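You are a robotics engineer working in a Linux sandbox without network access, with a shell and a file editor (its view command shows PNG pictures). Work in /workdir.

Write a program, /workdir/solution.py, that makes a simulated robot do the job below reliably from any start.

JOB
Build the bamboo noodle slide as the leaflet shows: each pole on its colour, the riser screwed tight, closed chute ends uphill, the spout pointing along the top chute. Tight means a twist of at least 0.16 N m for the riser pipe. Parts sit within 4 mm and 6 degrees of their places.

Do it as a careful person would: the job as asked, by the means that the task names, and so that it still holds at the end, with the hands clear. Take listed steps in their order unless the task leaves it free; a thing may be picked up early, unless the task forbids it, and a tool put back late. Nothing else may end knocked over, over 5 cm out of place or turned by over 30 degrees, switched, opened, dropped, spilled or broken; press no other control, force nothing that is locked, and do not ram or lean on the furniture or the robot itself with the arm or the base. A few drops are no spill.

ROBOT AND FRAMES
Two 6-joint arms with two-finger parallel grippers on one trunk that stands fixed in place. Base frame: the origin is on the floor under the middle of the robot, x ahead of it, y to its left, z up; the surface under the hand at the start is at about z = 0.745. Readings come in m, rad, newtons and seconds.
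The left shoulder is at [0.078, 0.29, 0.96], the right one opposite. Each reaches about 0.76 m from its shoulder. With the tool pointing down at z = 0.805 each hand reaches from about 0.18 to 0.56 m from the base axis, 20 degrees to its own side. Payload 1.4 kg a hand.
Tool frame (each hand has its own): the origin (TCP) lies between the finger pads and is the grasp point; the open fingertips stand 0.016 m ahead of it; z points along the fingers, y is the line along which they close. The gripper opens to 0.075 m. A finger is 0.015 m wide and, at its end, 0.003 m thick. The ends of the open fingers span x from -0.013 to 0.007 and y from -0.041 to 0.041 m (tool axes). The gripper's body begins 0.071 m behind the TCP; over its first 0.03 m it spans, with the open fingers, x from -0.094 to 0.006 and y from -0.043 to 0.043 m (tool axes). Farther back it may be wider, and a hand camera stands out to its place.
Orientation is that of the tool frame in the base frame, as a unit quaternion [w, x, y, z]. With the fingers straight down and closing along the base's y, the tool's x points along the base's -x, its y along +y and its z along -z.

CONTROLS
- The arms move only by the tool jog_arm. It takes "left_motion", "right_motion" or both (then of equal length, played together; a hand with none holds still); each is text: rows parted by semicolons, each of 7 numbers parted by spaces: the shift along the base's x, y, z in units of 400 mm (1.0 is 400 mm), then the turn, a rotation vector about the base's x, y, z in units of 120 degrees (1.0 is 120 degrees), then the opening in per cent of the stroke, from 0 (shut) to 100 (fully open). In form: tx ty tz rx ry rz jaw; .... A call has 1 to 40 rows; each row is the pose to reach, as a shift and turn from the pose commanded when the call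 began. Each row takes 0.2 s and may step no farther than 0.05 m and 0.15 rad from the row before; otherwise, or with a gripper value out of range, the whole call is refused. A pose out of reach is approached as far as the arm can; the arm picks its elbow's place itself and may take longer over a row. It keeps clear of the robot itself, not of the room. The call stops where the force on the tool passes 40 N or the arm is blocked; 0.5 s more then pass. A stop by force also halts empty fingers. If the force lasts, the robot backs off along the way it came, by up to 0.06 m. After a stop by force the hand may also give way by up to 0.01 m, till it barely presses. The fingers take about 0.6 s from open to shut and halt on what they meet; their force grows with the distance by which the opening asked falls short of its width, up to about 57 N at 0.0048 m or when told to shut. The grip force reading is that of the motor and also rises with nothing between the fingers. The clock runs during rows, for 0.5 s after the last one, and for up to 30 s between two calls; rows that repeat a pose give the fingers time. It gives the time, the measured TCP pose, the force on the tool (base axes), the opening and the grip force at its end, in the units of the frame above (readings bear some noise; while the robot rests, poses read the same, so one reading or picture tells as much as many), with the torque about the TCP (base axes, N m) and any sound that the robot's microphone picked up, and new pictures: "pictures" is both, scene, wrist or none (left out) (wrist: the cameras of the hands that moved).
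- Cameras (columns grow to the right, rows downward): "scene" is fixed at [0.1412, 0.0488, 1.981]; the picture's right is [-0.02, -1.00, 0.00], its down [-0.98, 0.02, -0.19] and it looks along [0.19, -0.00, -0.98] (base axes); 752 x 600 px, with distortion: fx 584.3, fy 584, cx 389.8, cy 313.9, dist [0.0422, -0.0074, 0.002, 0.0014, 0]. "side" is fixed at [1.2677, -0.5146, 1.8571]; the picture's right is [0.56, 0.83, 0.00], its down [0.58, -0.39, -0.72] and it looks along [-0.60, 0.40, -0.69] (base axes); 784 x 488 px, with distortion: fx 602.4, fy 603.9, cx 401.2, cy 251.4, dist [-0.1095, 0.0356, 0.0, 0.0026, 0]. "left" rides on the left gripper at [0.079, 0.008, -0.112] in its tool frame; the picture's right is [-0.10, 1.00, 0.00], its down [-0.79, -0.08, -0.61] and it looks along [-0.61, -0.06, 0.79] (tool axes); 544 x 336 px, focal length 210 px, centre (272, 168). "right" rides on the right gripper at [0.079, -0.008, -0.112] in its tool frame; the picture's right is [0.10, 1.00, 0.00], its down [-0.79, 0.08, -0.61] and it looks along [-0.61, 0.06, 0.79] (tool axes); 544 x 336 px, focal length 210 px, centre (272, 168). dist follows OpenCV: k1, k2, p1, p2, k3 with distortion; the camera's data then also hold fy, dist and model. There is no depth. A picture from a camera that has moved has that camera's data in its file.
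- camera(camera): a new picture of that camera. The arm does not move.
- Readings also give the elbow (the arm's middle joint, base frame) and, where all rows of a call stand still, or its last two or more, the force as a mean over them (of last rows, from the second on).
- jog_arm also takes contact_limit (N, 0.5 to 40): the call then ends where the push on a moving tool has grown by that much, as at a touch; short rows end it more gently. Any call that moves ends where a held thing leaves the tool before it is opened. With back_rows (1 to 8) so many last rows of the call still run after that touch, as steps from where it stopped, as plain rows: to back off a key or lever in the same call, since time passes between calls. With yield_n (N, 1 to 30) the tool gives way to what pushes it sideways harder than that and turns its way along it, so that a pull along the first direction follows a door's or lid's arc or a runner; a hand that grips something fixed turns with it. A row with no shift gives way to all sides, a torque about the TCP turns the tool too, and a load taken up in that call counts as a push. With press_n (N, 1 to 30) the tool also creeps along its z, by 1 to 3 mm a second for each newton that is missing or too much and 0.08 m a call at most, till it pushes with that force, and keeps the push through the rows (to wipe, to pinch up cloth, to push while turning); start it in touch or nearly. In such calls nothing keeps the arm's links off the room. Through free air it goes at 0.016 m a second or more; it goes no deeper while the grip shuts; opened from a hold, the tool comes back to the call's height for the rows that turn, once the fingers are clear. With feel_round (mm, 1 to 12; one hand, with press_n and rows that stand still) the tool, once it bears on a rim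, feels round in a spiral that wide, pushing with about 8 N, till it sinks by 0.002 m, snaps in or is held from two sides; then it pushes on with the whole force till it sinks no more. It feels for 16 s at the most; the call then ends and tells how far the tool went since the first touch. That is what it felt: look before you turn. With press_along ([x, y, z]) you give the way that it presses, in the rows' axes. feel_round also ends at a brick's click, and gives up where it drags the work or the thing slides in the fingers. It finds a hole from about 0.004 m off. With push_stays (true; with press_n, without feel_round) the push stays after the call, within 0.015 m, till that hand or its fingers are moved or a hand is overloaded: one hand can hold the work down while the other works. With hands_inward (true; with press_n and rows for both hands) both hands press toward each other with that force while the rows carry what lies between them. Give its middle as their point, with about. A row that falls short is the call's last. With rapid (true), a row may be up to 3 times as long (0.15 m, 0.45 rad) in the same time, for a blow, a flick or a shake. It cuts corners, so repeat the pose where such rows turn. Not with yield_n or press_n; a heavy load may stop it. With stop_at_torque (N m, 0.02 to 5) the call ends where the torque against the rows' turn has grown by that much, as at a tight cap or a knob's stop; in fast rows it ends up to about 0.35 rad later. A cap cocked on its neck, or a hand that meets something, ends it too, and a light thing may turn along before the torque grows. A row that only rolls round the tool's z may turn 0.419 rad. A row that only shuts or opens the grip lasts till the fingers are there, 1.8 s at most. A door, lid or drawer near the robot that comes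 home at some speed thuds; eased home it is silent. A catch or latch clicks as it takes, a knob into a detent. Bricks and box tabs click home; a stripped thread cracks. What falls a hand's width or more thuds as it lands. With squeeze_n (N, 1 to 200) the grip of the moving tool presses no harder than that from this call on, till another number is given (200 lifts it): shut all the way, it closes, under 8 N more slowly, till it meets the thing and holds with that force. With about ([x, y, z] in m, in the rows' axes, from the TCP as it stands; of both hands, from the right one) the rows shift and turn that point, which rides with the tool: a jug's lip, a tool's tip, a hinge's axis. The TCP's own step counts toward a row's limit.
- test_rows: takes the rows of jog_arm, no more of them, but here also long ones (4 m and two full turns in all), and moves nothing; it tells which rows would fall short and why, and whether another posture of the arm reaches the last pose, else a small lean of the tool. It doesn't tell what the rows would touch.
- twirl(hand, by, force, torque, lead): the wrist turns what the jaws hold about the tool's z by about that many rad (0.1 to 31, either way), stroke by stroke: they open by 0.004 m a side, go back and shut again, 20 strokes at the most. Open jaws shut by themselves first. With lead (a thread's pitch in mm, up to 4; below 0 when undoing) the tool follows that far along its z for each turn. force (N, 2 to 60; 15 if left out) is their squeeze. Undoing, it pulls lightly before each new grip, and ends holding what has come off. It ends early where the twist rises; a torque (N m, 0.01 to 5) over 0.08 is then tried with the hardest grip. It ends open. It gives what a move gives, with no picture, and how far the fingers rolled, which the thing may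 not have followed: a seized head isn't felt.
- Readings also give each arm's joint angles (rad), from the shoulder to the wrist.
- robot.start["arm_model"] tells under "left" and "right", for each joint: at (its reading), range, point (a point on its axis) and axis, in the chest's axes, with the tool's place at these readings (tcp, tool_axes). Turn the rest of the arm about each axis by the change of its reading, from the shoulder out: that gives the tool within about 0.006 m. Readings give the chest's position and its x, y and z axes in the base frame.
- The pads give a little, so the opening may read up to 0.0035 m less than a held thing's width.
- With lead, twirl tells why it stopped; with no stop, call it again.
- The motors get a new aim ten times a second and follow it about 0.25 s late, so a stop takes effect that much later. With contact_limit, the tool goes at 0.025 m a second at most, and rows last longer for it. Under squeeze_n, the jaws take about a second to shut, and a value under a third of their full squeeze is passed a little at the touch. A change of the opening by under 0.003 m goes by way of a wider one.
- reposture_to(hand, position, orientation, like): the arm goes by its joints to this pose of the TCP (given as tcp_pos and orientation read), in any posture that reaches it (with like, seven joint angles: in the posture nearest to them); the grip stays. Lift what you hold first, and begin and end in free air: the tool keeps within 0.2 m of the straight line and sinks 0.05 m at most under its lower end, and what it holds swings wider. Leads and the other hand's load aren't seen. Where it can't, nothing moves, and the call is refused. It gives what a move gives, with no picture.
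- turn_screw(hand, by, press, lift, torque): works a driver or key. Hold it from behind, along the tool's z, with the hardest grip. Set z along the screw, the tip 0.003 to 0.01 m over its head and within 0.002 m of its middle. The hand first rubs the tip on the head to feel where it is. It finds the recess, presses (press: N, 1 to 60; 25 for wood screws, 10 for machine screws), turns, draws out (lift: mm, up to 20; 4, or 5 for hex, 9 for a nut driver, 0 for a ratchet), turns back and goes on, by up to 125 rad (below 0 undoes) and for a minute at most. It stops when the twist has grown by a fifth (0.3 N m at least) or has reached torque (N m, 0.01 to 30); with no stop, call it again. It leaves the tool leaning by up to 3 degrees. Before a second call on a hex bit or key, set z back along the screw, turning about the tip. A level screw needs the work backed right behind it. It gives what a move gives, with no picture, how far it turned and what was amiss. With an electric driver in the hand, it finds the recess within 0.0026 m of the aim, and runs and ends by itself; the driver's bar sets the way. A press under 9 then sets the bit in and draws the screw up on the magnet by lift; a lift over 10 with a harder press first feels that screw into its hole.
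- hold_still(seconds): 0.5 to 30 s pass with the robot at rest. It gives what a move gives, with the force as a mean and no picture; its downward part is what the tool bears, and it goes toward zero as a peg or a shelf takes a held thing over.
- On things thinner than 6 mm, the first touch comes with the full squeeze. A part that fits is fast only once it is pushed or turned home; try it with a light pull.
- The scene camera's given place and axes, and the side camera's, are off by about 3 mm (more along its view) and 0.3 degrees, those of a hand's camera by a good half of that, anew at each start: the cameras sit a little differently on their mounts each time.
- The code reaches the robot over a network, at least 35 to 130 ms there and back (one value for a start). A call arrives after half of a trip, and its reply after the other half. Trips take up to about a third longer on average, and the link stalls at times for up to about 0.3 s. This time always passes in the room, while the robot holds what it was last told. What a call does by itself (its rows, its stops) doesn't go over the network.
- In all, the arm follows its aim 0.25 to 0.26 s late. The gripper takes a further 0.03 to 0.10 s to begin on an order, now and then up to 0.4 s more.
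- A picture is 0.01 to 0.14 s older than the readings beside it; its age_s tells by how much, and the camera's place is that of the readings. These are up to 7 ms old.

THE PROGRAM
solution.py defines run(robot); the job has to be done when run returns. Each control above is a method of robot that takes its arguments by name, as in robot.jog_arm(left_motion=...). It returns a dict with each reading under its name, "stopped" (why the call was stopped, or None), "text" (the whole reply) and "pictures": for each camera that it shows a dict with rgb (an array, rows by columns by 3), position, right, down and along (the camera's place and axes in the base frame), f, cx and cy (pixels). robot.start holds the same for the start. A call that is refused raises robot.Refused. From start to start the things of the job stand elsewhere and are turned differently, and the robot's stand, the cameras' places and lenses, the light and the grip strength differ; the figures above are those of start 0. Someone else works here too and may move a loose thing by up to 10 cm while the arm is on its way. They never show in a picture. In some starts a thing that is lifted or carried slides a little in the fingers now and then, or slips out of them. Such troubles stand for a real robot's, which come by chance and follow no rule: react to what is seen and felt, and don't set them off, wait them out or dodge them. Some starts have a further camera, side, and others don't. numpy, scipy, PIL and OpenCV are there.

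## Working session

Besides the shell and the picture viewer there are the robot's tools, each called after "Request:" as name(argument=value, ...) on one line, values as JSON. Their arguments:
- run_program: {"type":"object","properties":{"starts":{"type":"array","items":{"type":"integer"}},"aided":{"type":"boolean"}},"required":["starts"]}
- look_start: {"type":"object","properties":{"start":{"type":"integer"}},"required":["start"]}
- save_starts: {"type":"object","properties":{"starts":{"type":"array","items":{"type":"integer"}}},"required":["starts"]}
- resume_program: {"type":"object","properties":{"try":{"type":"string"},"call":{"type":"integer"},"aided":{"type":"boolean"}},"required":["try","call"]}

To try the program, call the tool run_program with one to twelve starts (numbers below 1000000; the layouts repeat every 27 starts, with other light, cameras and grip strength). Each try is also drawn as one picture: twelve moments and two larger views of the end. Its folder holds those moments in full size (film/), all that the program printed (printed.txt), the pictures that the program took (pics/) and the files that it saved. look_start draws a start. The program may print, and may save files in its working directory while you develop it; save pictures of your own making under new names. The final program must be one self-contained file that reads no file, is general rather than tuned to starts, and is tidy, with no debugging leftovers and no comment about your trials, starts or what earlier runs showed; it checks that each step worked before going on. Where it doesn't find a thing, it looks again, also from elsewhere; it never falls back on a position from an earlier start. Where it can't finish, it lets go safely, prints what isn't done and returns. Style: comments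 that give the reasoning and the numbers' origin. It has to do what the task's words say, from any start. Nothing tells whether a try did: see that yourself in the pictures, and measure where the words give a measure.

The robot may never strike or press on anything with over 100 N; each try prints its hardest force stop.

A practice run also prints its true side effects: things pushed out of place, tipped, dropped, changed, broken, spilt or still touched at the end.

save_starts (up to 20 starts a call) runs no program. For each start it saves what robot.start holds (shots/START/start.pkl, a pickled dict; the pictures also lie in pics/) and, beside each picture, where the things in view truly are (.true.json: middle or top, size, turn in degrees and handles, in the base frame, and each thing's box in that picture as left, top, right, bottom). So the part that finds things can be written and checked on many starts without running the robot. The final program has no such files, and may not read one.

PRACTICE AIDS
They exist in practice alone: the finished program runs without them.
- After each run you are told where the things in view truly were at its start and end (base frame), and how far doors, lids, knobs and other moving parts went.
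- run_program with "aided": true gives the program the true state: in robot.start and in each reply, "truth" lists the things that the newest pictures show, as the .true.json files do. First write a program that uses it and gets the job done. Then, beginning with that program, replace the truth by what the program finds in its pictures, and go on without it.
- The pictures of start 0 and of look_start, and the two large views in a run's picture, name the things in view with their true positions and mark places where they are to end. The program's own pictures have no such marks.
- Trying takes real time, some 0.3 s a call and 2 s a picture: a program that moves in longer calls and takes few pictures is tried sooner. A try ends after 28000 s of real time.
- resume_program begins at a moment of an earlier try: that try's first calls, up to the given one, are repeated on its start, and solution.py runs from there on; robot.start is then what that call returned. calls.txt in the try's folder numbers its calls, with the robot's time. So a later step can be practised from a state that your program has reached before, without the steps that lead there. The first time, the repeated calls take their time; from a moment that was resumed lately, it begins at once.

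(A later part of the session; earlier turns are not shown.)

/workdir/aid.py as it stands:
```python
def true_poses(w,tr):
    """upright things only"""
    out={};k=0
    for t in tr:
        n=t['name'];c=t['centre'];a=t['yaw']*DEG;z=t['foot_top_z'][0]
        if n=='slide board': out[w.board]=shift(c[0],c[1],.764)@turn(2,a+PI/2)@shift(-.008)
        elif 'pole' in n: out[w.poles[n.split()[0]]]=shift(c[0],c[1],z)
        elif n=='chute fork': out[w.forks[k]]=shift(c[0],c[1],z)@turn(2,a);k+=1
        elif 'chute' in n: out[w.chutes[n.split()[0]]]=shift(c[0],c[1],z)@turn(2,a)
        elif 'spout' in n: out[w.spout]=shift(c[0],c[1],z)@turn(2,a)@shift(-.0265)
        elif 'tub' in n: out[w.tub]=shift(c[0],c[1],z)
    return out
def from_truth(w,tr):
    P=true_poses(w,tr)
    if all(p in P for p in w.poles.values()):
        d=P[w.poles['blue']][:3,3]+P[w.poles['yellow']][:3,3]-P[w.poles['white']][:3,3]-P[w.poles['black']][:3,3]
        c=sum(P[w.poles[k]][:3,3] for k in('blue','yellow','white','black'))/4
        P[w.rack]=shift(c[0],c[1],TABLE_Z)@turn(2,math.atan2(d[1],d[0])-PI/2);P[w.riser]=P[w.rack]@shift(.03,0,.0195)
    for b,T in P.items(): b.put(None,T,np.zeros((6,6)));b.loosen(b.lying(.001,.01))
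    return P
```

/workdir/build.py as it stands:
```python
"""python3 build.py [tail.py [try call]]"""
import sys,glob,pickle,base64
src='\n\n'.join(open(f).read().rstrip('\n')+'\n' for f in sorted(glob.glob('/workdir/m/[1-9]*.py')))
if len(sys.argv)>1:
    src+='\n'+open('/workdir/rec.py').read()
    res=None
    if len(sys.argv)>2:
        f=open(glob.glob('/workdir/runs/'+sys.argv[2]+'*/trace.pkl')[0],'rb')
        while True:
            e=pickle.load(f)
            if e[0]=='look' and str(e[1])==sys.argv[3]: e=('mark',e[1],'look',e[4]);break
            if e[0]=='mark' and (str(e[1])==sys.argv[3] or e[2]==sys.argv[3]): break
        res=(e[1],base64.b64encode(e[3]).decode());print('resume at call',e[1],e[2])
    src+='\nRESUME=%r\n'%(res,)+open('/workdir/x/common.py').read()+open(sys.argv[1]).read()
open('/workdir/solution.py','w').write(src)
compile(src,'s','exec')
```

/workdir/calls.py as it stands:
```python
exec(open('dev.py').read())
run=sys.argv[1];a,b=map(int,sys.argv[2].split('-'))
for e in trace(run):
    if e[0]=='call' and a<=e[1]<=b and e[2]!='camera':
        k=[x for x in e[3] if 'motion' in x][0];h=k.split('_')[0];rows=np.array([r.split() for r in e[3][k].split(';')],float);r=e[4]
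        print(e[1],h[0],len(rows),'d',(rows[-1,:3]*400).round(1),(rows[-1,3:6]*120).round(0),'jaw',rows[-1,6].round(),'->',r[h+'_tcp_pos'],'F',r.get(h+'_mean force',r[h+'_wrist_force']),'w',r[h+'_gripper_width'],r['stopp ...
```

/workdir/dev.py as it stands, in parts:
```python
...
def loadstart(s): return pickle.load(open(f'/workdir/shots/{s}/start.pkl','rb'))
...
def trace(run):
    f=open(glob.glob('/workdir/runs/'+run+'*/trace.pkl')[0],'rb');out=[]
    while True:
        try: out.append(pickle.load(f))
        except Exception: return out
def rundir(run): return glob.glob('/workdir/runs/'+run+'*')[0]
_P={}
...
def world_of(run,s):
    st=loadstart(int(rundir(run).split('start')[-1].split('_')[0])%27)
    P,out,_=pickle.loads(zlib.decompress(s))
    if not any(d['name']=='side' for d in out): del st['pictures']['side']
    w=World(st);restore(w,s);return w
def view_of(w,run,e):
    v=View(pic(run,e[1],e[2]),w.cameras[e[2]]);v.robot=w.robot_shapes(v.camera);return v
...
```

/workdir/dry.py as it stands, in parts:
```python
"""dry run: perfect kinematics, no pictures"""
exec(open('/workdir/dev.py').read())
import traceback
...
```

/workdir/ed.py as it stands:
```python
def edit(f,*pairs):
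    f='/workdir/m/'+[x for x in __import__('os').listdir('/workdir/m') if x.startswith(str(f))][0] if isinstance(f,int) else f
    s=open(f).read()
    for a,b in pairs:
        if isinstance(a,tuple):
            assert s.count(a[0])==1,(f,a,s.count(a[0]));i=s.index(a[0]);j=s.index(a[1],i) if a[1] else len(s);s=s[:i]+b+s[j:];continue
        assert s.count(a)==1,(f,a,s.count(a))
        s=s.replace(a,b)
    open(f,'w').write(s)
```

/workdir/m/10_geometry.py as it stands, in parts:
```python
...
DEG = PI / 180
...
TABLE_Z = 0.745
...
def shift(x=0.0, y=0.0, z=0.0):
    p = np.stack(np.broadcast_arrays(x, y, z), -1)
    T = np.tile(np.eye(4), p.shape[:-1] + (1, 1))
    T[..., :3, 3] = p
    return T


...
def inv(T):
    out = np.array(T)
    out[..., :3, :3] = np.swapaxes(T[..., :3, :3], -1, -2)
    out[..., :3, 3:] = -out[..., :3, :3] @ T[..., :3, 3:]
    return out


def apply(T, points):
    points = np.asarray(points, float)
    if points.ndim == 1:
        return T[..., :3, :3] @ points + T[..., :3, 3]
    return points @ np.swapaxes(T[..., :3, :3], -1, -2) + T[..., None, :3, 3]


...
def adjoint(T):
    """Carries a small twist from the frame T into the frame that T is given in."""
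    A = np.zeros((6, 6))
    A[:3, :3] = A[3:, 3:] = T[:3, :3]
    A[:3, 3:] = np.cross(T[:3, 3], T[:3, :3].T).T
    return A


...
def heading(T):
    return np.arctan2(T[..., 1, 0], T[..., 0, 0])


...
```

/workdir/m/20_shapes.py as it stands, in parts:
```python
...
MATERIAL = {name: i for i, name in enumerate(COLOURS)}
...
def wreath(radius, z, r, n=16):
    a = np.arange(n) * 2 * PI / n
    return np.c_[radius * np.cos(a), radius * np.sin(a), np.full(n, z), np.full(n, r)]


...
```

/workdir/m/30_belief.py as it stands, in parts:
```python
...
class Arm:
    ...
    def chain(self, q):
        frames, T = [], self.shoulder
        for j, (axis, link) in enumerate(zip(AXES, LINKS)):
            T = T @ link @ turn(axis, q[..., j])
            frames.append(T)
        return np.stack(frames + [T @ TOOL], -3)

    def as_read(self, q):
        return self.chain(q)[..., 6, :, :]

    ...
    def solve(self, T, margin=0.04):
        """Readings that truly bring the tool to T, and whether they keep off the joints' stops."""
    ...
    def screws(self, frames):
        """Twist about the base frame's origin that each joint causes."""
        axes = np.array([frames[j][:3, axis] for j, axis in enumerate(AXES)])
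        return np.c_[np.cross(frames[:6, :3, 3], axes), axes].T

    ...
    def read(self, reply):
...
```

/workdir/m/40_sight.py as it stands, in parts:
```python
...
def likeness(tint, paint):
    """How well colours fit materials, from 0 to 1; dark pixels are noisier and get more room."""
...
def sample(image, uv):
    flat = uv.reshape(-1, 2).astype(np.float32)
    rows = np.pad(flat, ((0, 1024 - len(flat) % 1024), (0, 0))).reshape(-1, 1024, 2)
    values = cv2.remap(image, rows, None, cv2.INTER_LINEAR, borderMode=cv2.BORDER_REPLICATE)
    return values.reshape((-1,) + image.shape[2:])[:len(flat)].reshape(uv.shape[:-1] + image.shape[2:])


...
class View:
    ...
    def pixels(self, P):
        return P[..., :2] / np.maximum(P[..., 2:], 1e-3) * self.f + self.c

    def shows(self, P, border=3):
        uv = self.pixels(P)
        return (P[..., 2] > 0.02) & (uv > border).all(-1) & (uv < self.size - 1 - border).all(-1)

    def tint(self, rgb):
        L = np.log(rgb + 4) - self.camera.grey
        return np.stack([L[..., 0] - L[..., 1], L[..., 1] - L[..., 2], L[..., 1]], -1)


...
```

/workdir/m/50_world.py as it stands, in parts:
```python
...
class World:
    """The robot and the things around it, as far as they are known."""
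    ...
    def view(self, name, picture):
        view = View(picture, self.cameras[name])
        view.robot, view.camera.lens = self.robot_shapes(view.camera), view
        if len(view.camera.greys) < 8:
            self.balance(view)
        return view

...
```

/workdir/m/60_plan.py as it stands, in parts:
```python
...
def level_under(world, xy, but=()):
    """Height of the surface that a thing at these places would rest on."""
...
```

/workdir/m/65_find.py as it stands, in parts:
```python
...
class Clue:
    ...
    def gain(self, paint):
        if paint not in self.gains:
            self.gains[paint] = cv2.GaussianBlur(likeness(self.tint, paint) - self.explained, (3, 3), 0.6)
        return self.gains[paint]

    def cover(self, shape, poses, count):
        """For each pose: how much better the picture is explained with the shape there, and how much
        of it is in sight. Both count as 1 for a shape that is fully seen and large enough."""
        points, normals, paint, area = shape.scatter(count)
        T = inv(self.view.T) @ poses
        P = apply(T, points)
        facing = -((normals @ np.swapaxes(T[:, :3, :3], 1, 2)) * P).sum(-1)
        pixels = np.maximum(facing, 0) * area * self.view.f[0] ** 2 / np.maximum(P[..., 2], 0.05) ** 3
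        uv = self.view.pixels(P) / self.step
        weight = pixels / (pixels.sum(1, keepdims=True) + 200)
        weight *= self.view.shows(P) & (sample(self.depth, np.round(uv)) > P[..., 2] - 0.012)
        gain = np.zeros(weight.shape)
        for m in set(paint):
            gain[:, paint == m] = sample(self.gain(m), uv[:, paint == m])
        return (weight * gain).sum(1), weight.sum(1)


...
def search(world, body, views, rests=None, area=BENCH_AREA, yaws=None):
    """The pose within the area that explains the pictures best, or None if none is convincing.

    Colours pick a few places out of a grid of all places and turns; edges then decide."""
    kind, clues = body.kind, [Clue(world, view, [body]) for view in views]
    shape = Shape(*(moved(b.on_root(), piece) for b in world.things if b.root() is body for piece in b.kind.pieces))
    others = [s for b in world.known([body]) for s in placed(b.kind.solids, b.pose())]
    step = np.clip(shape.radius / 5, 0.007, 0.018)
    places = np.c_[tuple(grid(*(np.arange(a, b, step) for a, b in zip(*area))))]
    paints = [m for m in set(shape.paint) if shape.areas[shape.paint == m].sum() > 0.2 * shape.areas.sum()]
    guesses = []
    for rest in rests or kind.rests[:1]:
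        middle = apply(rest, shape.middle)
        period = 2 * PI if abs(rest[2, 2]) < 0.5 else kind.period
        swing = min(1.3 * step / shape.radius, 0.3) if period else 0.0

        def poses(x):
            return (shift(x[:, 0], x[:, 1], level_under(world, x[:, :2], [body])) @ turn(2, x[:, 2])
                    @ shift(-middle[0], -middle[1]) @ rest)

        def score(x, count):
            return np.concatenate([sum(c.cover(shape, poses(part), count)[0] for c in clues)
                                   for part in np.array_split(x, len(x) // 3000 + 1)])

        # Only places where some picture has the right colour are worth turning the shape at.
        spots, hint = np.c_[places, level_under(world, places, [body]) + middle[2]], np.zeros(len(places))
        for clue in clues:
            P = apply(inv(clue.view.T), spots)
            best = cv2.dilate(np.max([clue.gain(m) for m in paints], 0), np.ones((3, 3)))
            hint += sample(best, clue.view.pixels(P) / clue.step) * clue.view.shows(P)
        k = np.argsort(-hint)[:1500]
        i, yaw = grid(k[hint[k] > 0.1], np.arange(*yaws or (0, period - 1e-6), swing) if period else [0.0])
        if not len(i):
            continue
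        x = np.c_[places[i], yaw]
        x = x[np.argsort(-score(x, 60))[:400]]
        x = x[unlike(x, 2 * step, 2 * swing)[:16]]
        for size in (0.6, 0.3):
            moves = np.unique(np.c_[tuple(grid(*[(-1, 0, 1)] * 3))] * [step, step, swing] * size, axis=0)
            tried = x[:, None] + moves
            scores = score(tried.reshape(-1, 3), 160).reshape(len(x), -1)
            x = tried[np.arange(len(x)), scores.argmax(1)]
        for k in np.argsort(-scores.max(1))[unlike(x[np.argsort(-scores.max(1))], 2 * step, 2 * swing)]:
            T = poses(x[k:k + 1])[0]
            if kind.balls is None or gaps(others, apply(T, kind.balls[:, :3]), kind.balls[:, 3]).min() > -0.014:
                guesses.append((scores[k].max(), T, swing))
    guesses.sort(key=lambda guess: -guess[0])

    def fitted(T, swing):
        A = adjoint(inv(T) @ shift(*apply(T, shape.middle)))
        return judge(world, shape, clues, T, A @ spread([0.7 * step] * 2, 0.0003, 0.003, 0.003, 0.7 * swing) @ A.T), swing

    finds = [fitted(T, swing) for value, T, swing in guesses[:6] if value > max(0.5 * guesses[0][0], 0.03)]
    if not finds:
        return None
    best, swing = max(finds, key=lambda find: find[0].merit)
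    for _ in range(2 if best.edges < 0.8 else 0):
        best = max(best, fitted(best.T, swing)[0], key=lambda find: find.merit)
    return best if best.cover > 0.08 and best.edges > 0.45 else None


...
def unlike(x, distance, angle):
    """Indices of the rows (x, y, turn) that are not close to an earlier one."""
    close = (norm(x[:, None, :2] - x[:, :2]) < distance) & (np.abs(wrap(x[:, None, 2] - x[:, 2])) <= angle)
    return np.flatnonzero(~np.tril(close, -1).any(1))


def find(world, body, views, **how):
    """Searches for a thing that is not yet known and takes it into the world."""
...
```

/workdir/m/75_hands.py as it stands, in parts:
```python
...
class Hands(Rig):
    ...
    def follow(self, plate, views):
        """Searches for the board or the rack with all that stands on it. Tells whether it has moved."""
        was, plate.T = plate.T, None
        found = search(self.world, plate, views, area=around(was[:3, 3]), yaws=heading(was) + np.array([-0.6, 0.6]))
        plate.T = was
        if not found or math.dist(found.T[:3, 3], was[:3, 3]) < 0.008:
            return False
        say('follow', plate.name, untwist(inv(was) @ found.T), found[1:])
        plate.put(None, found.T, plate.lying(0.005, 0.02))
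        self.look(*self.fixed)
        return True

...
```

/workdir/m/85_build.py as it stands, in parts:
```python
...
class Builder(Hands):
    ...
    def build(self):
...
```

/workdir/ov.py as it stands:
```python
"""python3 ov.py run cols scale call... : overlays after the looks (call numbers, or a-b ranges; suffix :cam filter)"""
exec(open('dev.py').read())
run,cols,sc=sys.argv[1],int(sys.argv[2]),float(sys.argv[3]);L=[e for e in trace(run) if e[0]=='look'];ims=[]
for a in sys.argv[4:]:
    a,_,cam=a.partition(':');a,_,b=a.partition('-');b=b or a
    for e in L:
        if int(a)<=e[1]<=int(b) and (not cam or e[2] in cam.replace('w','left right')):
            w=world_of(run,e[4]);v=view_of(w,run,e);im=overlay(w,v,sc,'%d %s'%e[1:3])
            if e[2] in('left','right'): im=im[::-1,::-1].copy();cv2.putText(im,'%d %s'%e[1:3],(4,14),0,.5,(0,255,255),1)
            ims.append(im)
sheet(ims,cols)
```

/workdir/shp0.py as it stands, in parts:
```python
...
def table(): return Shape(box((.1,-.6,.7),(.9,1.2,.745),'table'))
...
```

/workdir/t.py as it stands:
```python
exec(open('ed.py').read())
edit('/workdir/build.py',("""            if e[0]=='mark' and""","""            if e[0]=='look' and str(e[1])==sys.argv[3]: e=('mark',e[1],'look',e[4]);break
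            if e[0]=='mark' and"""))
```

View /workdir/v/m.png

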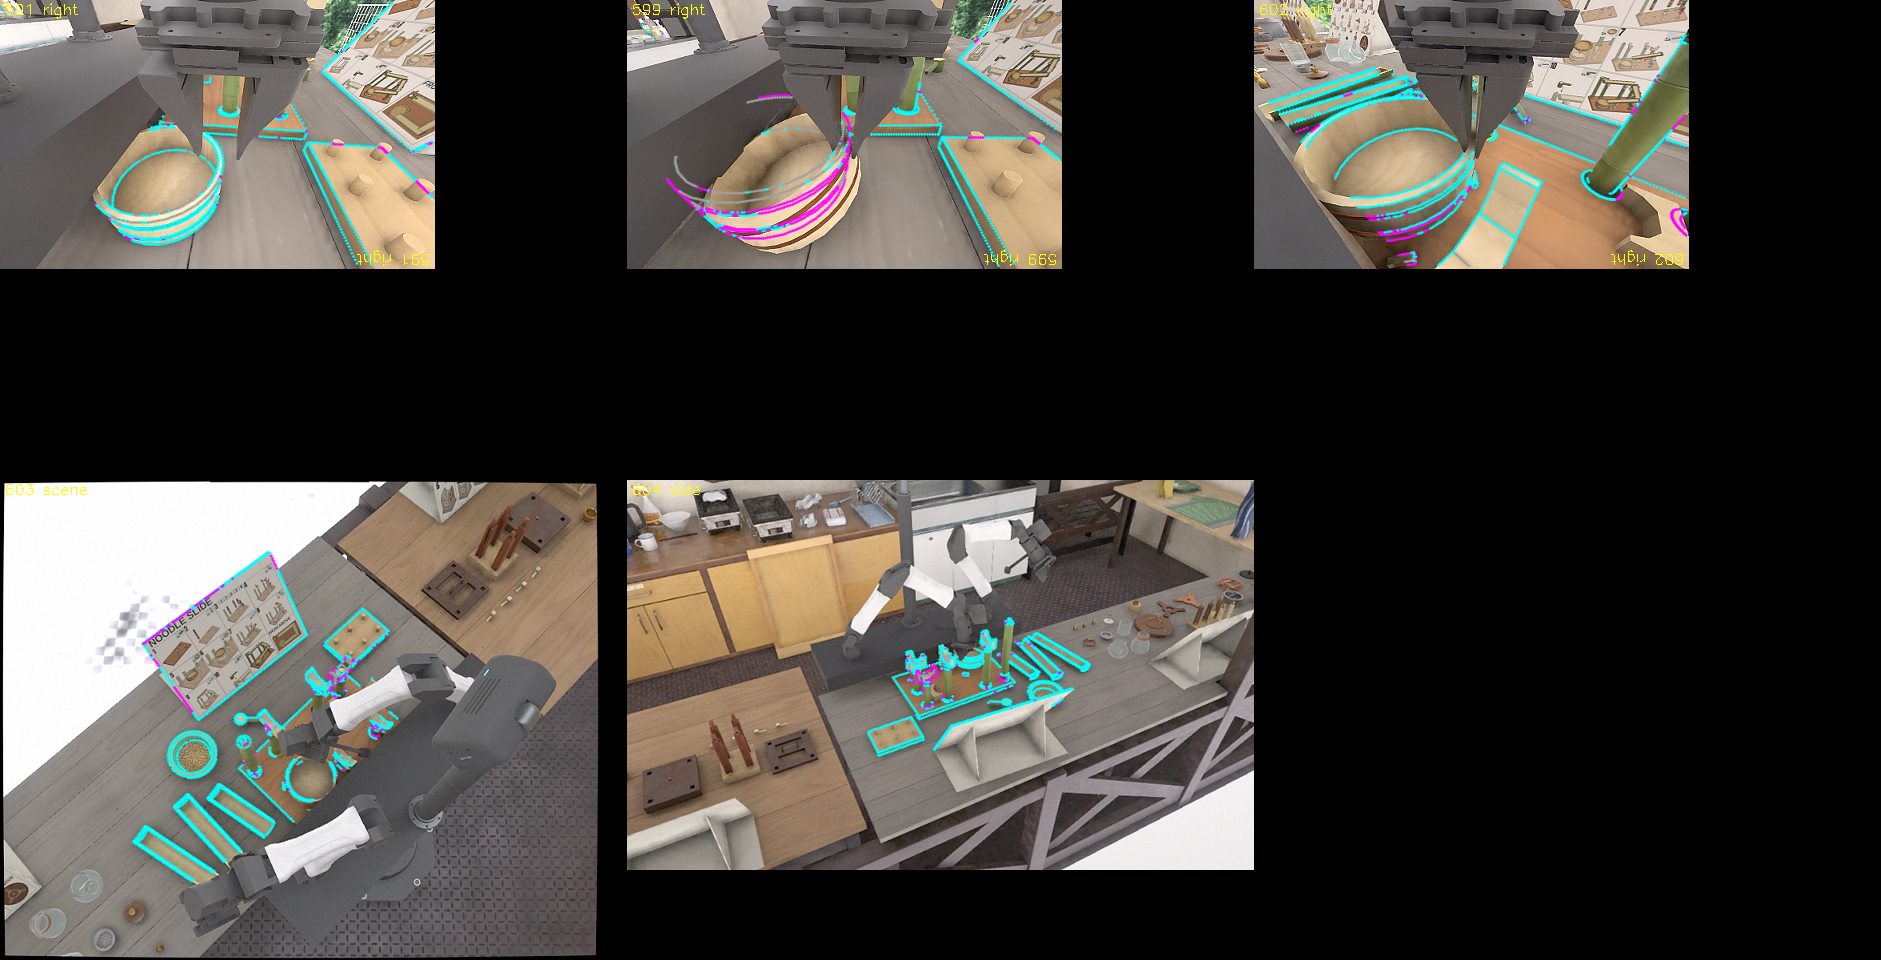

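```bash
cd /workdir; python3 crop.py 017_start1 4 50 3 "575-576p@red,0,0,80" "583-585p@red,0,0,80" "611-613p@red,0,0,80" "611-613@red,0,0,80"; python3 calls.py 017_start1 577-583; grep -n "watch\|PLAN\|RESULT" runs/017_start1/log.txt | tail -12 | cut -c1-150
```

```text
579 r 2 d [ 0.6 -0.1  5.9] [ 0. -0. -0.] jaw 0.0 -> [0.1985, -0.0074, 0.8641] F [-0.2, 0.8, 2.4] w 0.0212 
580 r 2 d [0. 0. 0.] [0. 0. 0.] jaw 53.0 -> [0.1988, -0.0069, 0.8641] F [-0.47, 0.04, 1.13] w 0.0403 
581 r 10 d [-6.   0.3 55. ] [ 0. -0.  0.] jaw 53.0 -> [0.193, -0.0088, 0.9139] F [0.5, -1.1, -1.5] w 0.0403 
219:[536 963s] watch 14 [0.0009] 0.0011
227:[553 982s] RESULT fork site [ 0.5047 -0.553   0.287 ] [ 0.1212  0.2952 -0.0876] [136.9682 165.    ] True
230:[558 995s] PLAN fork right direct 2.01 [-0.     -0.0057  0.0207] [ 0.      0.3827 -0.9239] 0.022
237:[573 1021s] watch 14 [0.001] 0.0012
267:[625 1072s] watch 14 [0.0011] 0.0014
298:[682 1136s] RESULT fork station [-1.3952 -2.9401  0.5408] [ 0.1618 -0.105   0.2961] [90.9849 98.    ] True
301:[687 1149s] PLAN fork right direct 1.08 [-0.     -0.002   0.0195] [ 0.  0. -1.] 0.022
308:[704 1173s] RESULT fork station [2.5939 4.424  0.3534] [-0.05    0.2848 -0.0491] [79.4425 86.    ] True
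311:[707 1178s] PLAN fork right direct 1.04 [-0.     -0.0067  0.0207] [ 0.     0.5   -0.866] 0.022
318:[724 1206s] RESULT fork station [0.8673 1.5713 1.0782] [-0.1767  0.1108  0.4552] [72.7762 79.    ] True
321:[728 1212s] PLAN fork right direct 0.78 [-0.     -0.0045  0.0205] [ 0.      0.2588 -0.9659] 0.022
328:[746 1240s] RESULT fork station [-0.2262  2.5234  0.3336] [-0.2499  0.4949  0.5053] [81.3997 83.    ] True
```

View /workdir/v/m.png

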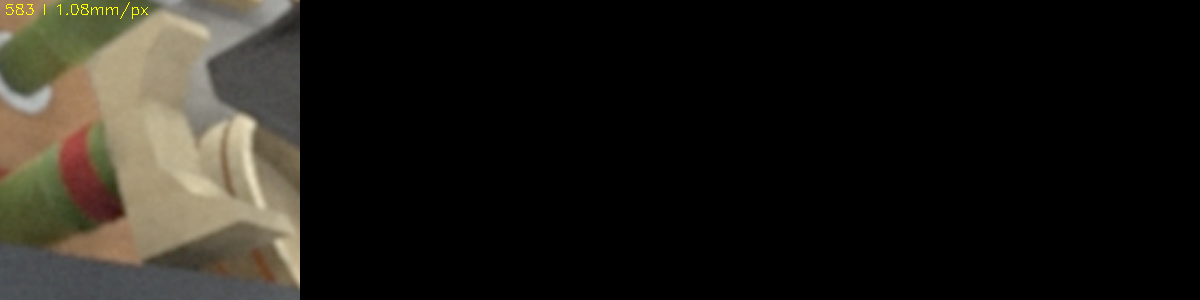

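```bash
cd /workdir; python3 - <<'E'
exec(open('/workdir/ed.py').read())
edit('/workdir/dev.py',("open(glob.glob('/workdir/runs/'+run+'*/trace.pkl')[0],'rb')","open(rundir(run)+'/trace.pkl','rb')"),("return glob.glob('/workdir/runs/'+run+'*')[0]","return sorted(glob.glob('/workdir/runs/'+run+'*'))[0]"))
edit('/workdir/build.py',("glob.glob('/workdir/runs/'+sys.argv[2]+'*/trace.pkl')[0]","sorted(glob.glob('/workdir/runs/'+sys.argv[2]+'*'))[0]+'/trace.pkl'"))
E
python3 crop.py 017_start1 4 50 3 "575-576p@red,0,0,80" "583-585p@red,0,0,80" "611-613p@red,0,0,80" "611-613@red,0,0,80"; python3 calls.py 017_start1 577-583
```

```text
577 r 2 d [ 0.9 -1.6 -6.9] [-0.  0. -0.] jaw 0.0 -> [0.1833, -0.0424, 0.8802] F [-0.2, -0.4, 0.5] w 0.0214 
580 r 2 d [ 1.1 -0.6 -3.8] [-0.  0. -0.] jaw 0.0 -> [0.1844, -0.0431, 0.8762] F [-0.3, -0.4, 1.1] w 0.0214 
581 r 2 d [ 0.3  0.1 -2.4] [ 0. -0.  0.] jaw 0.0 -> [0.1844, -0.0431, 0.8759] F [-1.5, 1.1, 3.5] w 0.0214 
582 r 8 d [ -0.    0.2 -13.1] [-0.  0. -0.] jaw 0.0 -> [0.1853, -0.0427, 0.8711] F [-0.9, -1.3, 8.3] w 0.0214 
583 r 5 d [ 0.2 -0.6 24.1] [-0. -0. -0.] jaw 0.0 -> [0.1847, -0.0468, 0.8799] F [-0.1, 0.8, -0.7] w 0.0214 
```

View /workdir/v/m.png

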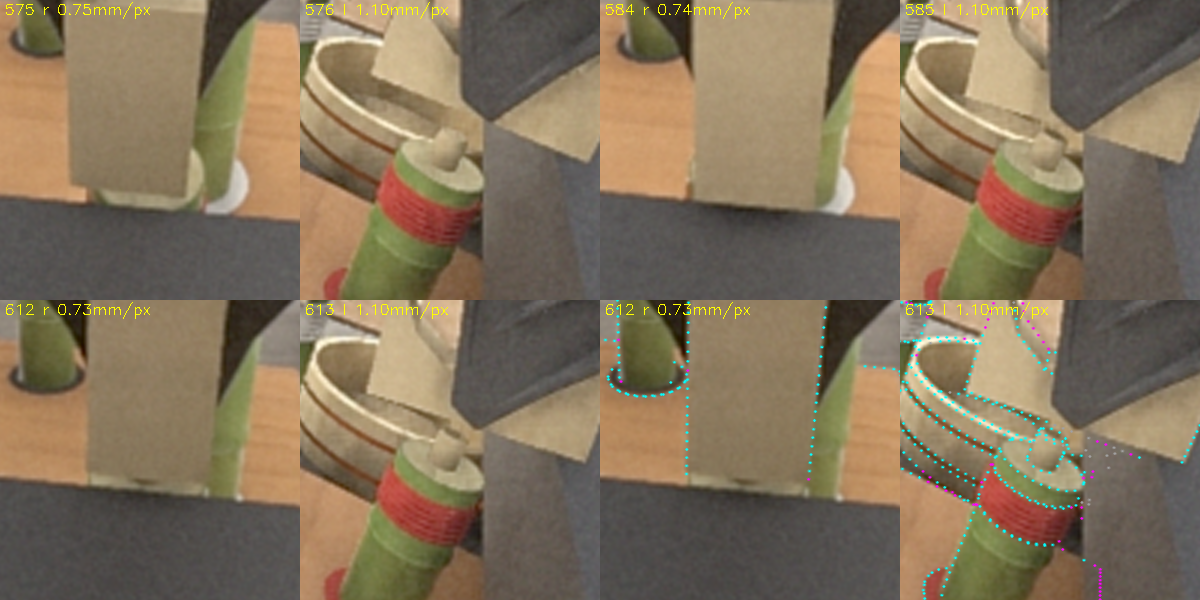

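```bash
cd /workdir; cat > t_stiff.py <<'E'
exec(open('dev.py').read())
X=[];Y=[]
for run in ('017_start1','017_start5','017_start13','017_start0'):
    w=World(loadstart(int(run.split('start')[1])));cmd={a.name:a.as_read(a.q) for a in w.arms}
    for e in trace(run):
        if e[0]=='call' and e[2]=='jog_arm':
            k=[x for x in e[3] if 'motion' in x][0];h=k.split('_')[0];row=np.array(e[3][k].split(';')[-1].split(),float);r=e[4]
            arm=w.arms[h=='right'];arm.read(r);arm.errors[:]=0;T=cmd[h].copy();T[:3,3]+=row[:3]*.4;T[:3,:3]=Rotation.from_rotvec(row[3:6]*120*DEG).as_matrix()@T[:3,:3]
            cmd[h]=arm.as_read(arm.q) if r['stopped'] else T
            qa=arm.solve(cmd[h])[0];fr=arm.chain(arm.q);J=adjoint(shift(*-fr[6][:3,3]))@arm.screws(fr)
            X.append(qa-arm.q);Y.append(-J.T@np.r_[arm.force,arm.moment])
X=np.array(X);Y=np.array(Y);ok=np.abs(X).max(1)<.5;X=X[ok];Y=Y[ok]
for j in range(6):
    A=np.c_[X[:,j],np.ones(len(X))];c=np.linalg.lstsq(A,Y[:,j],rcond=None)[0];print(j,c,'res',(Y[:,j]-A@c).std(),'dq std',X[:,j].std(),'max',np.abs(X[:,j]).max())
k=np.argsort(-np.abs(X).max(1))[:6];print(X[k]);print(Y[k]/X[k])
E
python3 t_stiff.py
```

```text
0 [16.8812  0.0147] res 0.3393472128736561 dq std 0.0038891616984404105 max 0.023162433629208223
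1 [20.7921 -0.0243] res 0.4818038252475695 dq std 0.007256147393926809 max 0.03118246796118921
2 [57.4676 -0.0615] res 0.7449941611353033 dq std 0.007017591484273978 max 0.03195064316746132
3 [-4.876  -0.0982] res 0.5429096780476347 dq std 0.01038560123014195 max 0.1125884527207246
4 [-0.112  -0.0088] res 0.1384512504471844 dq std 0.0055946318167952435 max 0.03202991844112346
5 [ 7.9597 -0.0009] res 0.09005121371897844 dq std 0.006028008324257664 max 0.03997871601619135
[[-0.0062  0.0111 -0.0286 -0.1126 -0.0005 -0.0037]
 [-0.0043 -0.0188 -0.0301  0.0848 -0.0041  0.0117]
 [-0.0118  0.0227 -0.0252 -0.0792  0.013  -0.0056]
 [-0.0019 -0.0148  0.0136 -0.0594 -0.0068 -0.0031]
 [-0.0024  0.0256  0.025  -0.0512  0.0005  0.001 ]
 [-0.0001  0.0004  0.0076 -0.0447  0.0045 -0.0005]]
[[  53.7976   31.0918   84.2396   13.7341 -226.6518   24.3474]
 [ -53.8776   73.5279   68.3904    6.5733   72.1945   15.5579]
 [  71.4756   33.8215   63.1738   12.8162   31.7496   16.4806]
 [  60.6187   -9.1949   29.5836   -5.6672   -9.8208   31.7686]
 [  90.2397   39.475    58.3856   13.6639 -294.5204  -38.3698]
 [ 983.6248 1185.4775   70.4841   -0.4324   -1.7576 -121.3624]]
```

```bash
cd /workdir; grep "hunt\|TROUBLE\|PLAN fork\|missing" runs/017_start25/log.txt | cut -c1-110 | awk 'NR<22 || NR>40'; grep -h "hunt" runs/017_start{5,13}/log.txt; python3 ov.py 017_start25 3 0.8 7-8 19-29:right
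```

```text
[29 61s] missing ['fork', 'fork']
[373 657s] PLAN fork right [ 0.4186 -0.15    0.745 ] 3.13 [0.     0.0007 0.0215] [-0.     -0.2588 -0.9659] 0.0
[394 692s] PLAN fork left direct 1.28 [-0.     -0.0067  0.0207] [ 0.     0.5   -0.866] 0.022
[433 750s] PLAN fork right direct 0.98 [-0.     -0.0085  0.0201] [ 0.      0.7071 -0.7071] 0.022
[470 809s] PLAN fork right direct 2.64 [-0.0092  0.      0.0244] [ 0.7071  0.     -0.7071] 0.068
[507 861s] PLAN fork right direct 1.01 [-0.     -0.0077  0.0205] [ 0.      0.6088 -0.7934] 0.022
[546 913s] PLAN fork right direct 1.93 [-0.0061  0.      0.0274] [ 0.3827  0.     -0.9239] 0.068
[583 964s] hunt fork [0.7  0.1  0.76] 0
[583 964s] hunt fork [0.7  0.01 0.76] 0
[583 964s] hunt fork [0.73 0.19 0.76] 0
[586 982s] hunt fork [ 0.52   -0.02    0.7788] 1
[588 992s] hunt fork [0.73 0.28 0.76] 0
[588 992s] hunt fork [0.76 0.1  0.76] 0
[588 992s] hunt fork [0.76 0.04 0.76] 0
[590 1006s] hunt fork [0.34   0.13   0.7788] 1
[590 1006s] hunt fork [0.76 0.19 0.76] 0
[591 1020s] hunt fork [ 0.7  -0.02  0.76] 0
[591 1020s] hunt fork [0.76 0.28 0.76] 0
[593 1033s] hunt fork [0.49   0.31   0.7788] 1
[593 1033s] TROUBLE the fork is not found
[598 1036s] hunt fork [0.7  0.1  0.76] 0
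[618 1159s] hunt fork [ 0.7  -0.08  0.76] 1
[619 1169s] hunt fork [0.76 0.19 0.76] 0
[619 1169s] hunt fork [0.76 0.28 0.76] 0
[621 1183s] hunt fork [0.31   0.13   0.7788] 1
[624 1199s] hunt fork [ 0.31 -0.14  0.76] 1
[624 1199s] TROUBLE the fork is not found
[629 1204s] hunt fork [0.7  0.1  0.76] 0
[629 1204s] hunt fork [0.7  0.01 0.76] 0
[629 1204s] hunt fork [0.73 0.19 0.76] 0
[631 1221s] hunt fork [ 0.52   -0.02    0.7788] 1
[631 1221s] PLAN fork right direct 1.08 [-0.     -0.0067  0.0207] [ 0.     0.5   -0.866] 0.022
```

View /workdir/v/m.png

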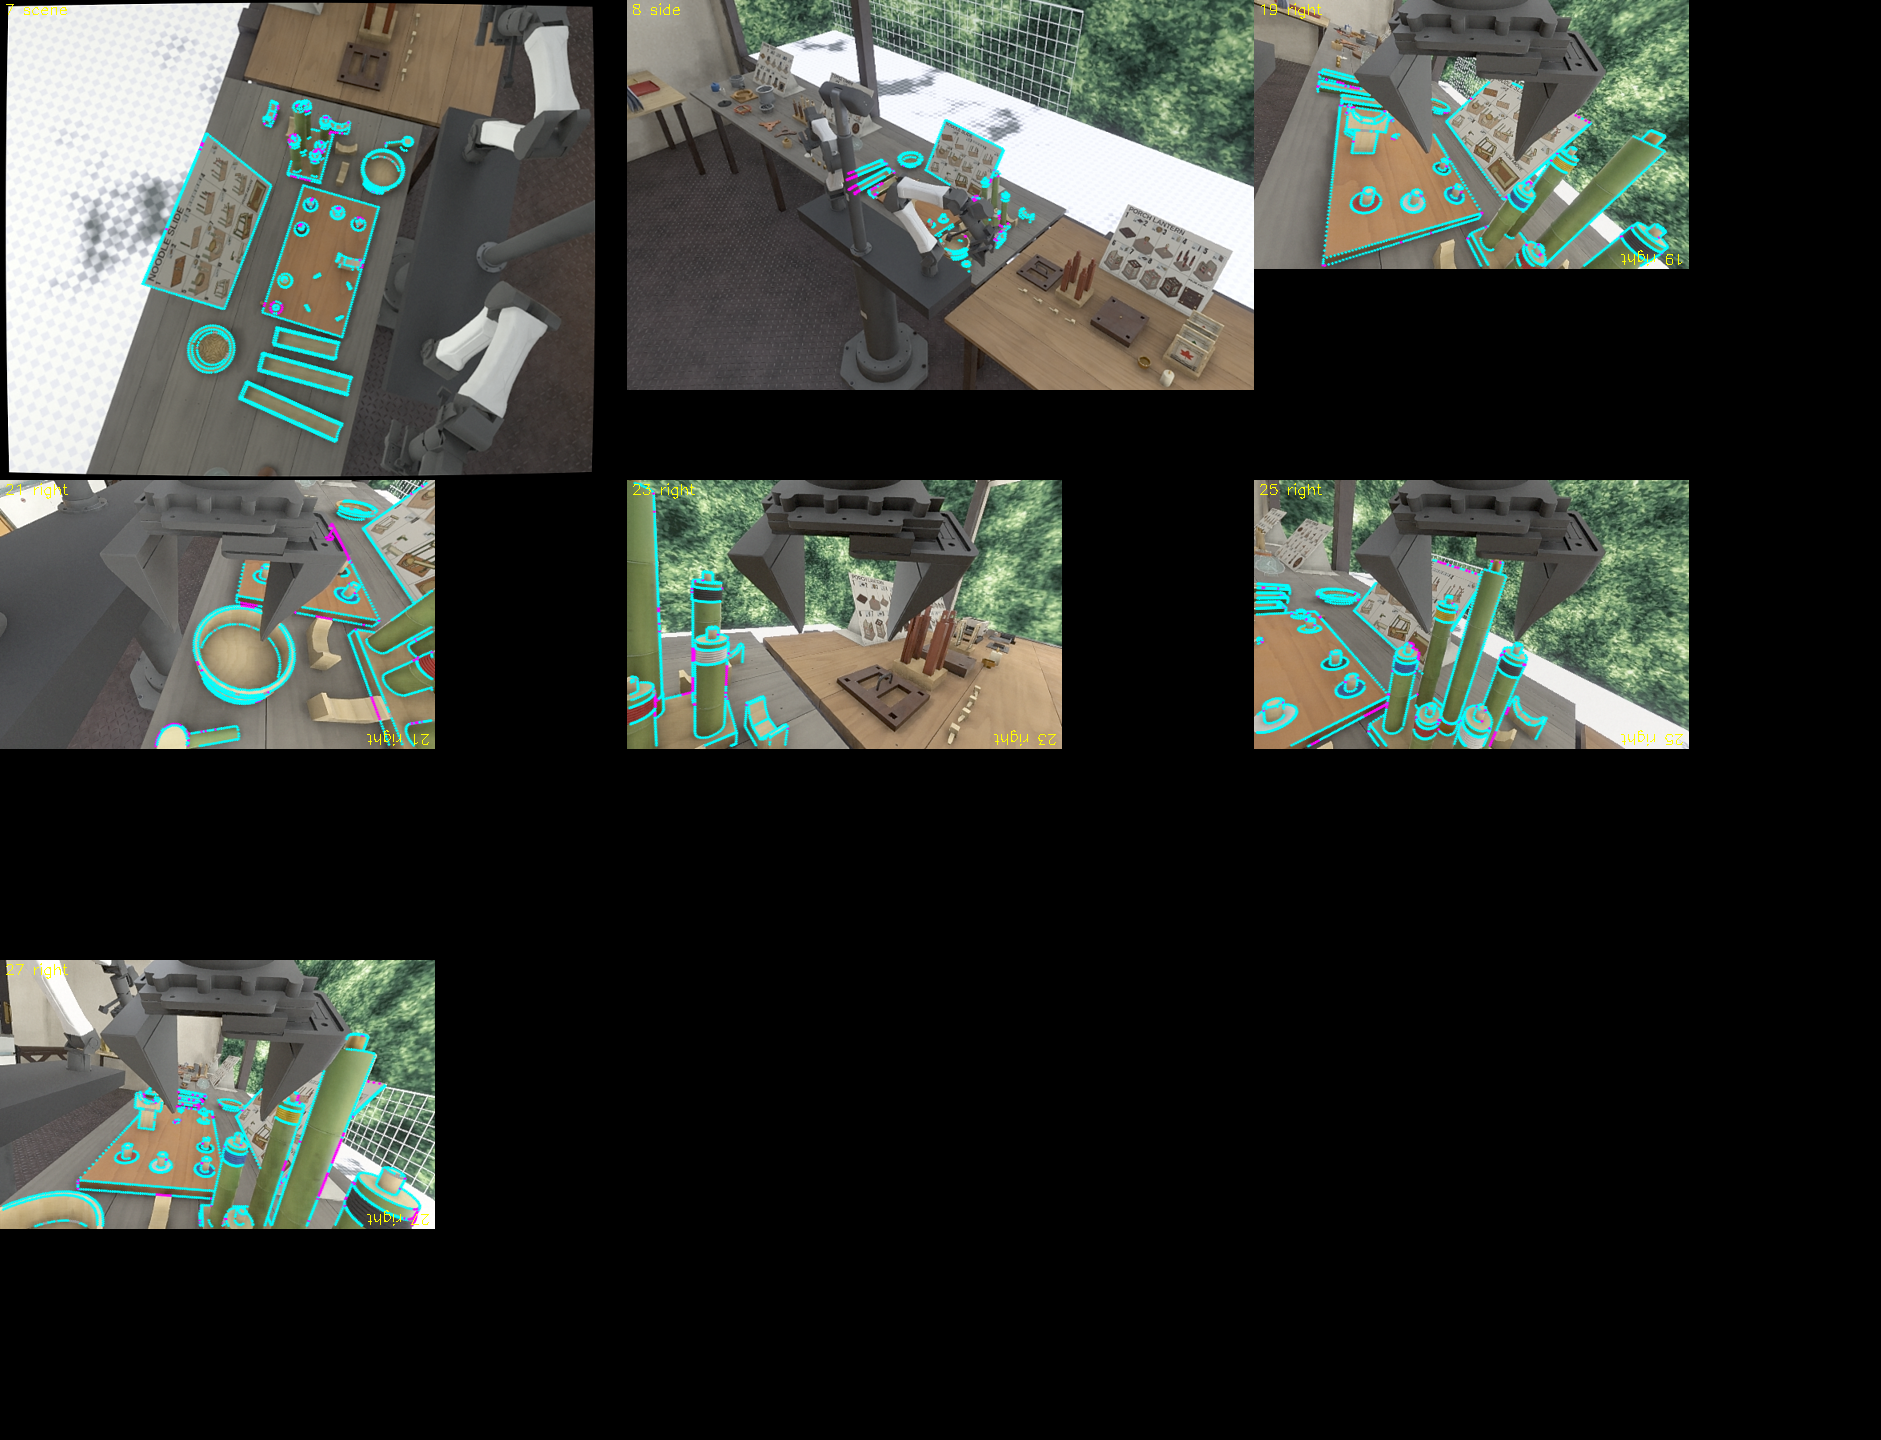

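```bash
cd /workdir; cat > t_fork.py <<'E'
exec(open('dev.py').read())
run='017_start25'
L=[e for e in trace(run) if e[0]=='look']
def views_for(calls,at):
    w=world_of(run,[e for e in L if e[1]<=at][-1][4]);out=[]
    for e in L:
        if e[1] in calls:
            u=world_of(run,e[4]);out.append(view_of(u,run,e))
    return w,out
oj=judge
def judge(world,shape,clues,T,cov):
    f=oj(world,shape,clues,T,cov);print('   ',T[:3,3].round(3),round(heading(T)/DEG),'->',f.T[:3,3].round(3),round(heading(f.T)/DEG),np.round(f[1:],2));return f
for calls,at in (((7,8),8),((7,8,19,21,23,25,27),27),((21,),27),([e[1] for e in L if 578<=e[1]<=583],583)):
    w,vs=views_for(calls,at);f=[b for b in w.forks if b.T is None][0];print(calls,[v.camera.name for v in vs],sum(b.T is None for b in w.forks))
    r=search(w,f,vs);print(r and r.T[:3,3])
w,vs=views_for((7,8,21),27)
for v in vs:
    for p in ((0.428,-0.17,0.765),(0.438,-0.259,0.765)):
        uv=v.pixels(apply(inv(v.T),p));c=sample(v.rgb,uv[None]);print(v.camera.name,c,v.tint(c),likeness(v.tint(c),MATERIAL['wood']))
E
python3 t_fork.py
```

```text
(7, 8) ['scene', 'side'] 3
    [ 0.318 -0.672  0.745] 0 -> [ 0.33  -0.667  0.745] -2 [0.02 0.32 0.16]
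    [ 0.316 -0.669  0.745] -172 -> [ 0.319 -0.671  0.745] -159 [0.02 0.34 0.17]
    [ 0.318 -0.598  0.745] 0 -> [ 0.321 -0.597  0.745] 24 [0.   0.35 0.05]
    [ 0.316 -0.61   0.745] 179 -> [ 0.308 -0.613  0.746] -171 [0.   0.35 0.04]
    [ 0.315 -0.655  0.745] 19 -> [ 0.319 -0.664  0.745] 21 [0.02 0.35 0.17]
    [ 0.319 -0.576  0.745] 179 -> [ 0.315 -0.594  0.745] 152 [0.   0.34 0.04]
    [ 0.319 -0.671  0.745] -159 -> [ 0.319 -0.673  0.745] -158 [0.01 0.34 0.14]
    [ 0.319 -0.671  0.745] -159 -> [ 0.319 -0.673  0.745] -158 [0.01 0.34 0.14]
None
(7, 8, 19, 21, 23, 25, 27) ['scene', 'side', 'right', 'right', 'right', 'right', 'right'] 3
    [ 0.43  -0.17   0.745] 174 -> [ 0.428 -0.171  0.745] 177 [0.97 0.59 0.91]
    [ 0.43  -0.169  0.745] -4 -> [ 0.428 -0.171  0.745] -3 [0.96 0.58 0.91]
    [ 0.438 -0.26   0.745] 98 -> [ 0.44  -0.26   0.745] 98 [0.83 0.58 0.91]
    [ 0.286 -0.656  0.745] 95 -> [ 0.295 -0.654  0.745] 94 [0.01 0.42 0.1 ]
    [ 0.318 -0.592  0.745] 0 -> [ 0.321 -0.586  0.745] 2 [0.01 0.41 0.09]
    [ 0.316 -0.622  0.745] -4 -> [ 0.321 -0.636  0.745] -3 [0.05 0.4  0.23]
[ 0.4281 -0.1713  0.7449]
(21,) ['right'] 3
    [ 0.438 -0.26   0.745] 98 -> [ 0.439 -0.261  0.745] 98 [0.65 0.57 0.91]
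    [ 0.428 -0.172  0.745] 170 -> [ 0.428 -0.172  0.745] 177 [0.57 0.57 0.85]
    [ 0.428 -0.172  0.745] -4 -> [ 0.428 -0.172  0.745] -3 [0.57 0.55 0.87]
[ 0.4392 -0.2608  0.7449]
[580, 581, 582, 583] ['scene', 'side', 'scene', 'side'] 1
    [ 0.315 -0.675  0.745] 0 -> [ 0.318 -0.673  0.745] 15 [0.02 0.37 0.16]
    [ 0.315 -0.607  0.745] 0 -> [ 0.321 -0.599  0.744] 0 [0.01 0.38 0.08]
    [ 0.313 -0.674  0.745] -177 -> [ 0.317 -0.673  0.744] -166 [0.03 0.36 0.17]
    [ 0.316 -0.596  0.745] 179 -> [ 0.319 -0.599  0.745] -162 [0.   0.35 0.05]
    [ 0.316 -0.589  0.745] 0 -> [ 0.32  -0.598  0.745] 9 [0.   0.37 0.07]
    [ 0.313 -0.615  0.745] 179 -> [ 0.319 -0.613  0.745] -168 [0.   0.37 0.05]
    [ 0.317 -0.673  0.744] -166 -> [ 0.317 -0.673  0.744] -166 [0.03 0.36 0.17]
    [ 0.317 -0.673  0.744] -166 -> [ 0.317 -0.673  0.744] -166 [0.03 0.36 0.17]
None
scene [[117.7313 103.6812  71.9096]] [[0.0994 0.2485 0.3659]] [0.9999]
scene [[119.9927 104.9771  71.8513]] [[0.1059 0.2612 0.3778]] [1.]
side [[59.6641 54.4648 48.3691]] [[ 0.0691  0.0624 -0.4115]] [0.4654]
side [[32.7634 34.1973 34.8857]] [[-0.0544 -0.0656 -0.8371]] [0.0576]
right [[163.6787 141.9512  98.71  ]] [[0.0928 0.2595 0.4202]] [0.9991]
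right [[197.9551 175.5176 127.0938]] [[0.0718 0.2225 0.6272]] [0.9735]
```

```bash
cd /workdir; cat > e4.py <<'E'
exec(open('ed.py').read())
edit(65,("""    def cover(self, shape, poses, count):""","""    def hint(self, paints, points):
        \"\"\"The best gain of these materials at or next to the points.\"\"\"
        if paints not in self.gains:
            self.gains[paints] = cv2.dilate(np.max([self.gain(m) for m in paints], 0), np.ones((3, 3)))
        P = apply(inv(self.view.T), points)
        return sample(self.gains[paints], self.view.pixels(P) / self.step) * self.view.shows(P)

    def cover(self, shape, poses, count):"""),
("paints = [m for m in set(shape.paint) if shape.areas[shape.paint == m].sum() > 0.2 * shape.areas.sum()]\n    guesses = []",
"paints = tuple(m for m in set(shape.paint) if shape.areas[shape.paint == m].sum() > 0.2 * shape.areas.sum())\n"
"""    ring, guesses = wreath(1.4 * shape.radius, TABLE_Z, 0, 12)[:, :3], []

    def surround(clue, x):
        \"\"\"The same colour all round a place tells of something larger, such as a wooden table.\"\"\"
        return np.maximum(clue.hint(paints, np.c_[x[:, :2], 0 * x[:, 0]][:, None] + ring), 0).mean(1)
"""),
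(("        def score(x, count):","        k = np.argsort(-hint)"),'''        def score(x, count):
            covers = [np.hstack([c.cover(shape, poses(part), count) for part in np.array_split(x, len(x) // 3000 + 1)]) for c in clues]
            return sum(gain - sight * surround(c, x) for c, (gain, sight) in zip(clues, covers))

        # Only places where some picture has the right colour are worth turning the shape at.
        spots = np.c_[places, level_under(world, places, [body]) + middle[2]]
        hint = sum(c.hint(paints, spots) - surround(c, places) for c in clues)
'''),
("np.arange(*yaws or (0, period - 1e-6), swing)","np.arange(*(yaws or (0, period - 1e-6)), swing)"),
("x = x[np.argsort(-score(x, 60))[:400]]\n        x = x[unlike(x, 2 * step, 2 * swing)[:16]]","x = x[np.argsort(-score(x, 60))[:800]]\n        x = x[unlike(x, 2 * step, 2 * swing)[:24]]"),
(("    finds = [fitted(T, swing) for","    if not finds:"),'''    finds = []
    for k, (value, T, swing) in enumerate(guesses[:16]):
        convinced = any(find.edges > 0.65 for find, _ in finds)
        if value < 0.03 or (convinced and (k >= 6 or value < 0.5 * guesses[0][0])):
            break
        finds.append(fitted(T, swing))
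'''))
edit(75,("yaws=heading(was) + np.array([-0.6, 0.6]))","yaws=(heading(was) - 0.6, heading(was) + 0.6))"))
E
python3 e4.py; sed -i 's/^def judge/def judge_/' t_fork.py; python3 t_fork.py | head -8; ls *.py | tr '\n' ' '; cat t_find.py 2>/dev/null | head -40
```

```text
(7, 8) ['scene', 'side'] 3
[ 0.4297 -0.1693  0.7454]
(7, 8, 19, 21, 23, 25, 27) ['scene', 'side', 'right', 'right', 'right', 'right', 'right'] 3
[ 0.4283 -0.1712  0.7447]
(21,) ['right'] 3
[ 0.4383 -0.2608  0.7453]
[580, 581, 582, 583] ['scene', 'side', 'scene', 'side'] 1
[ 0.4378 -0.2621  0.7445]
aid.py build.py bundle.py calls.py chk.py crop.py dev.py dims.py dry.py e1.py e2.py e3.py e4.py ed.py fake.py feas.py k0.py lit.py mkw.py mont.py ov.py pre.py rec.py shp0.py solution.py stats.py stiff.py t.py t2.py t21.py t_flip.py t_fork.py t_stiff.py util.py why.py zoom.py 
```

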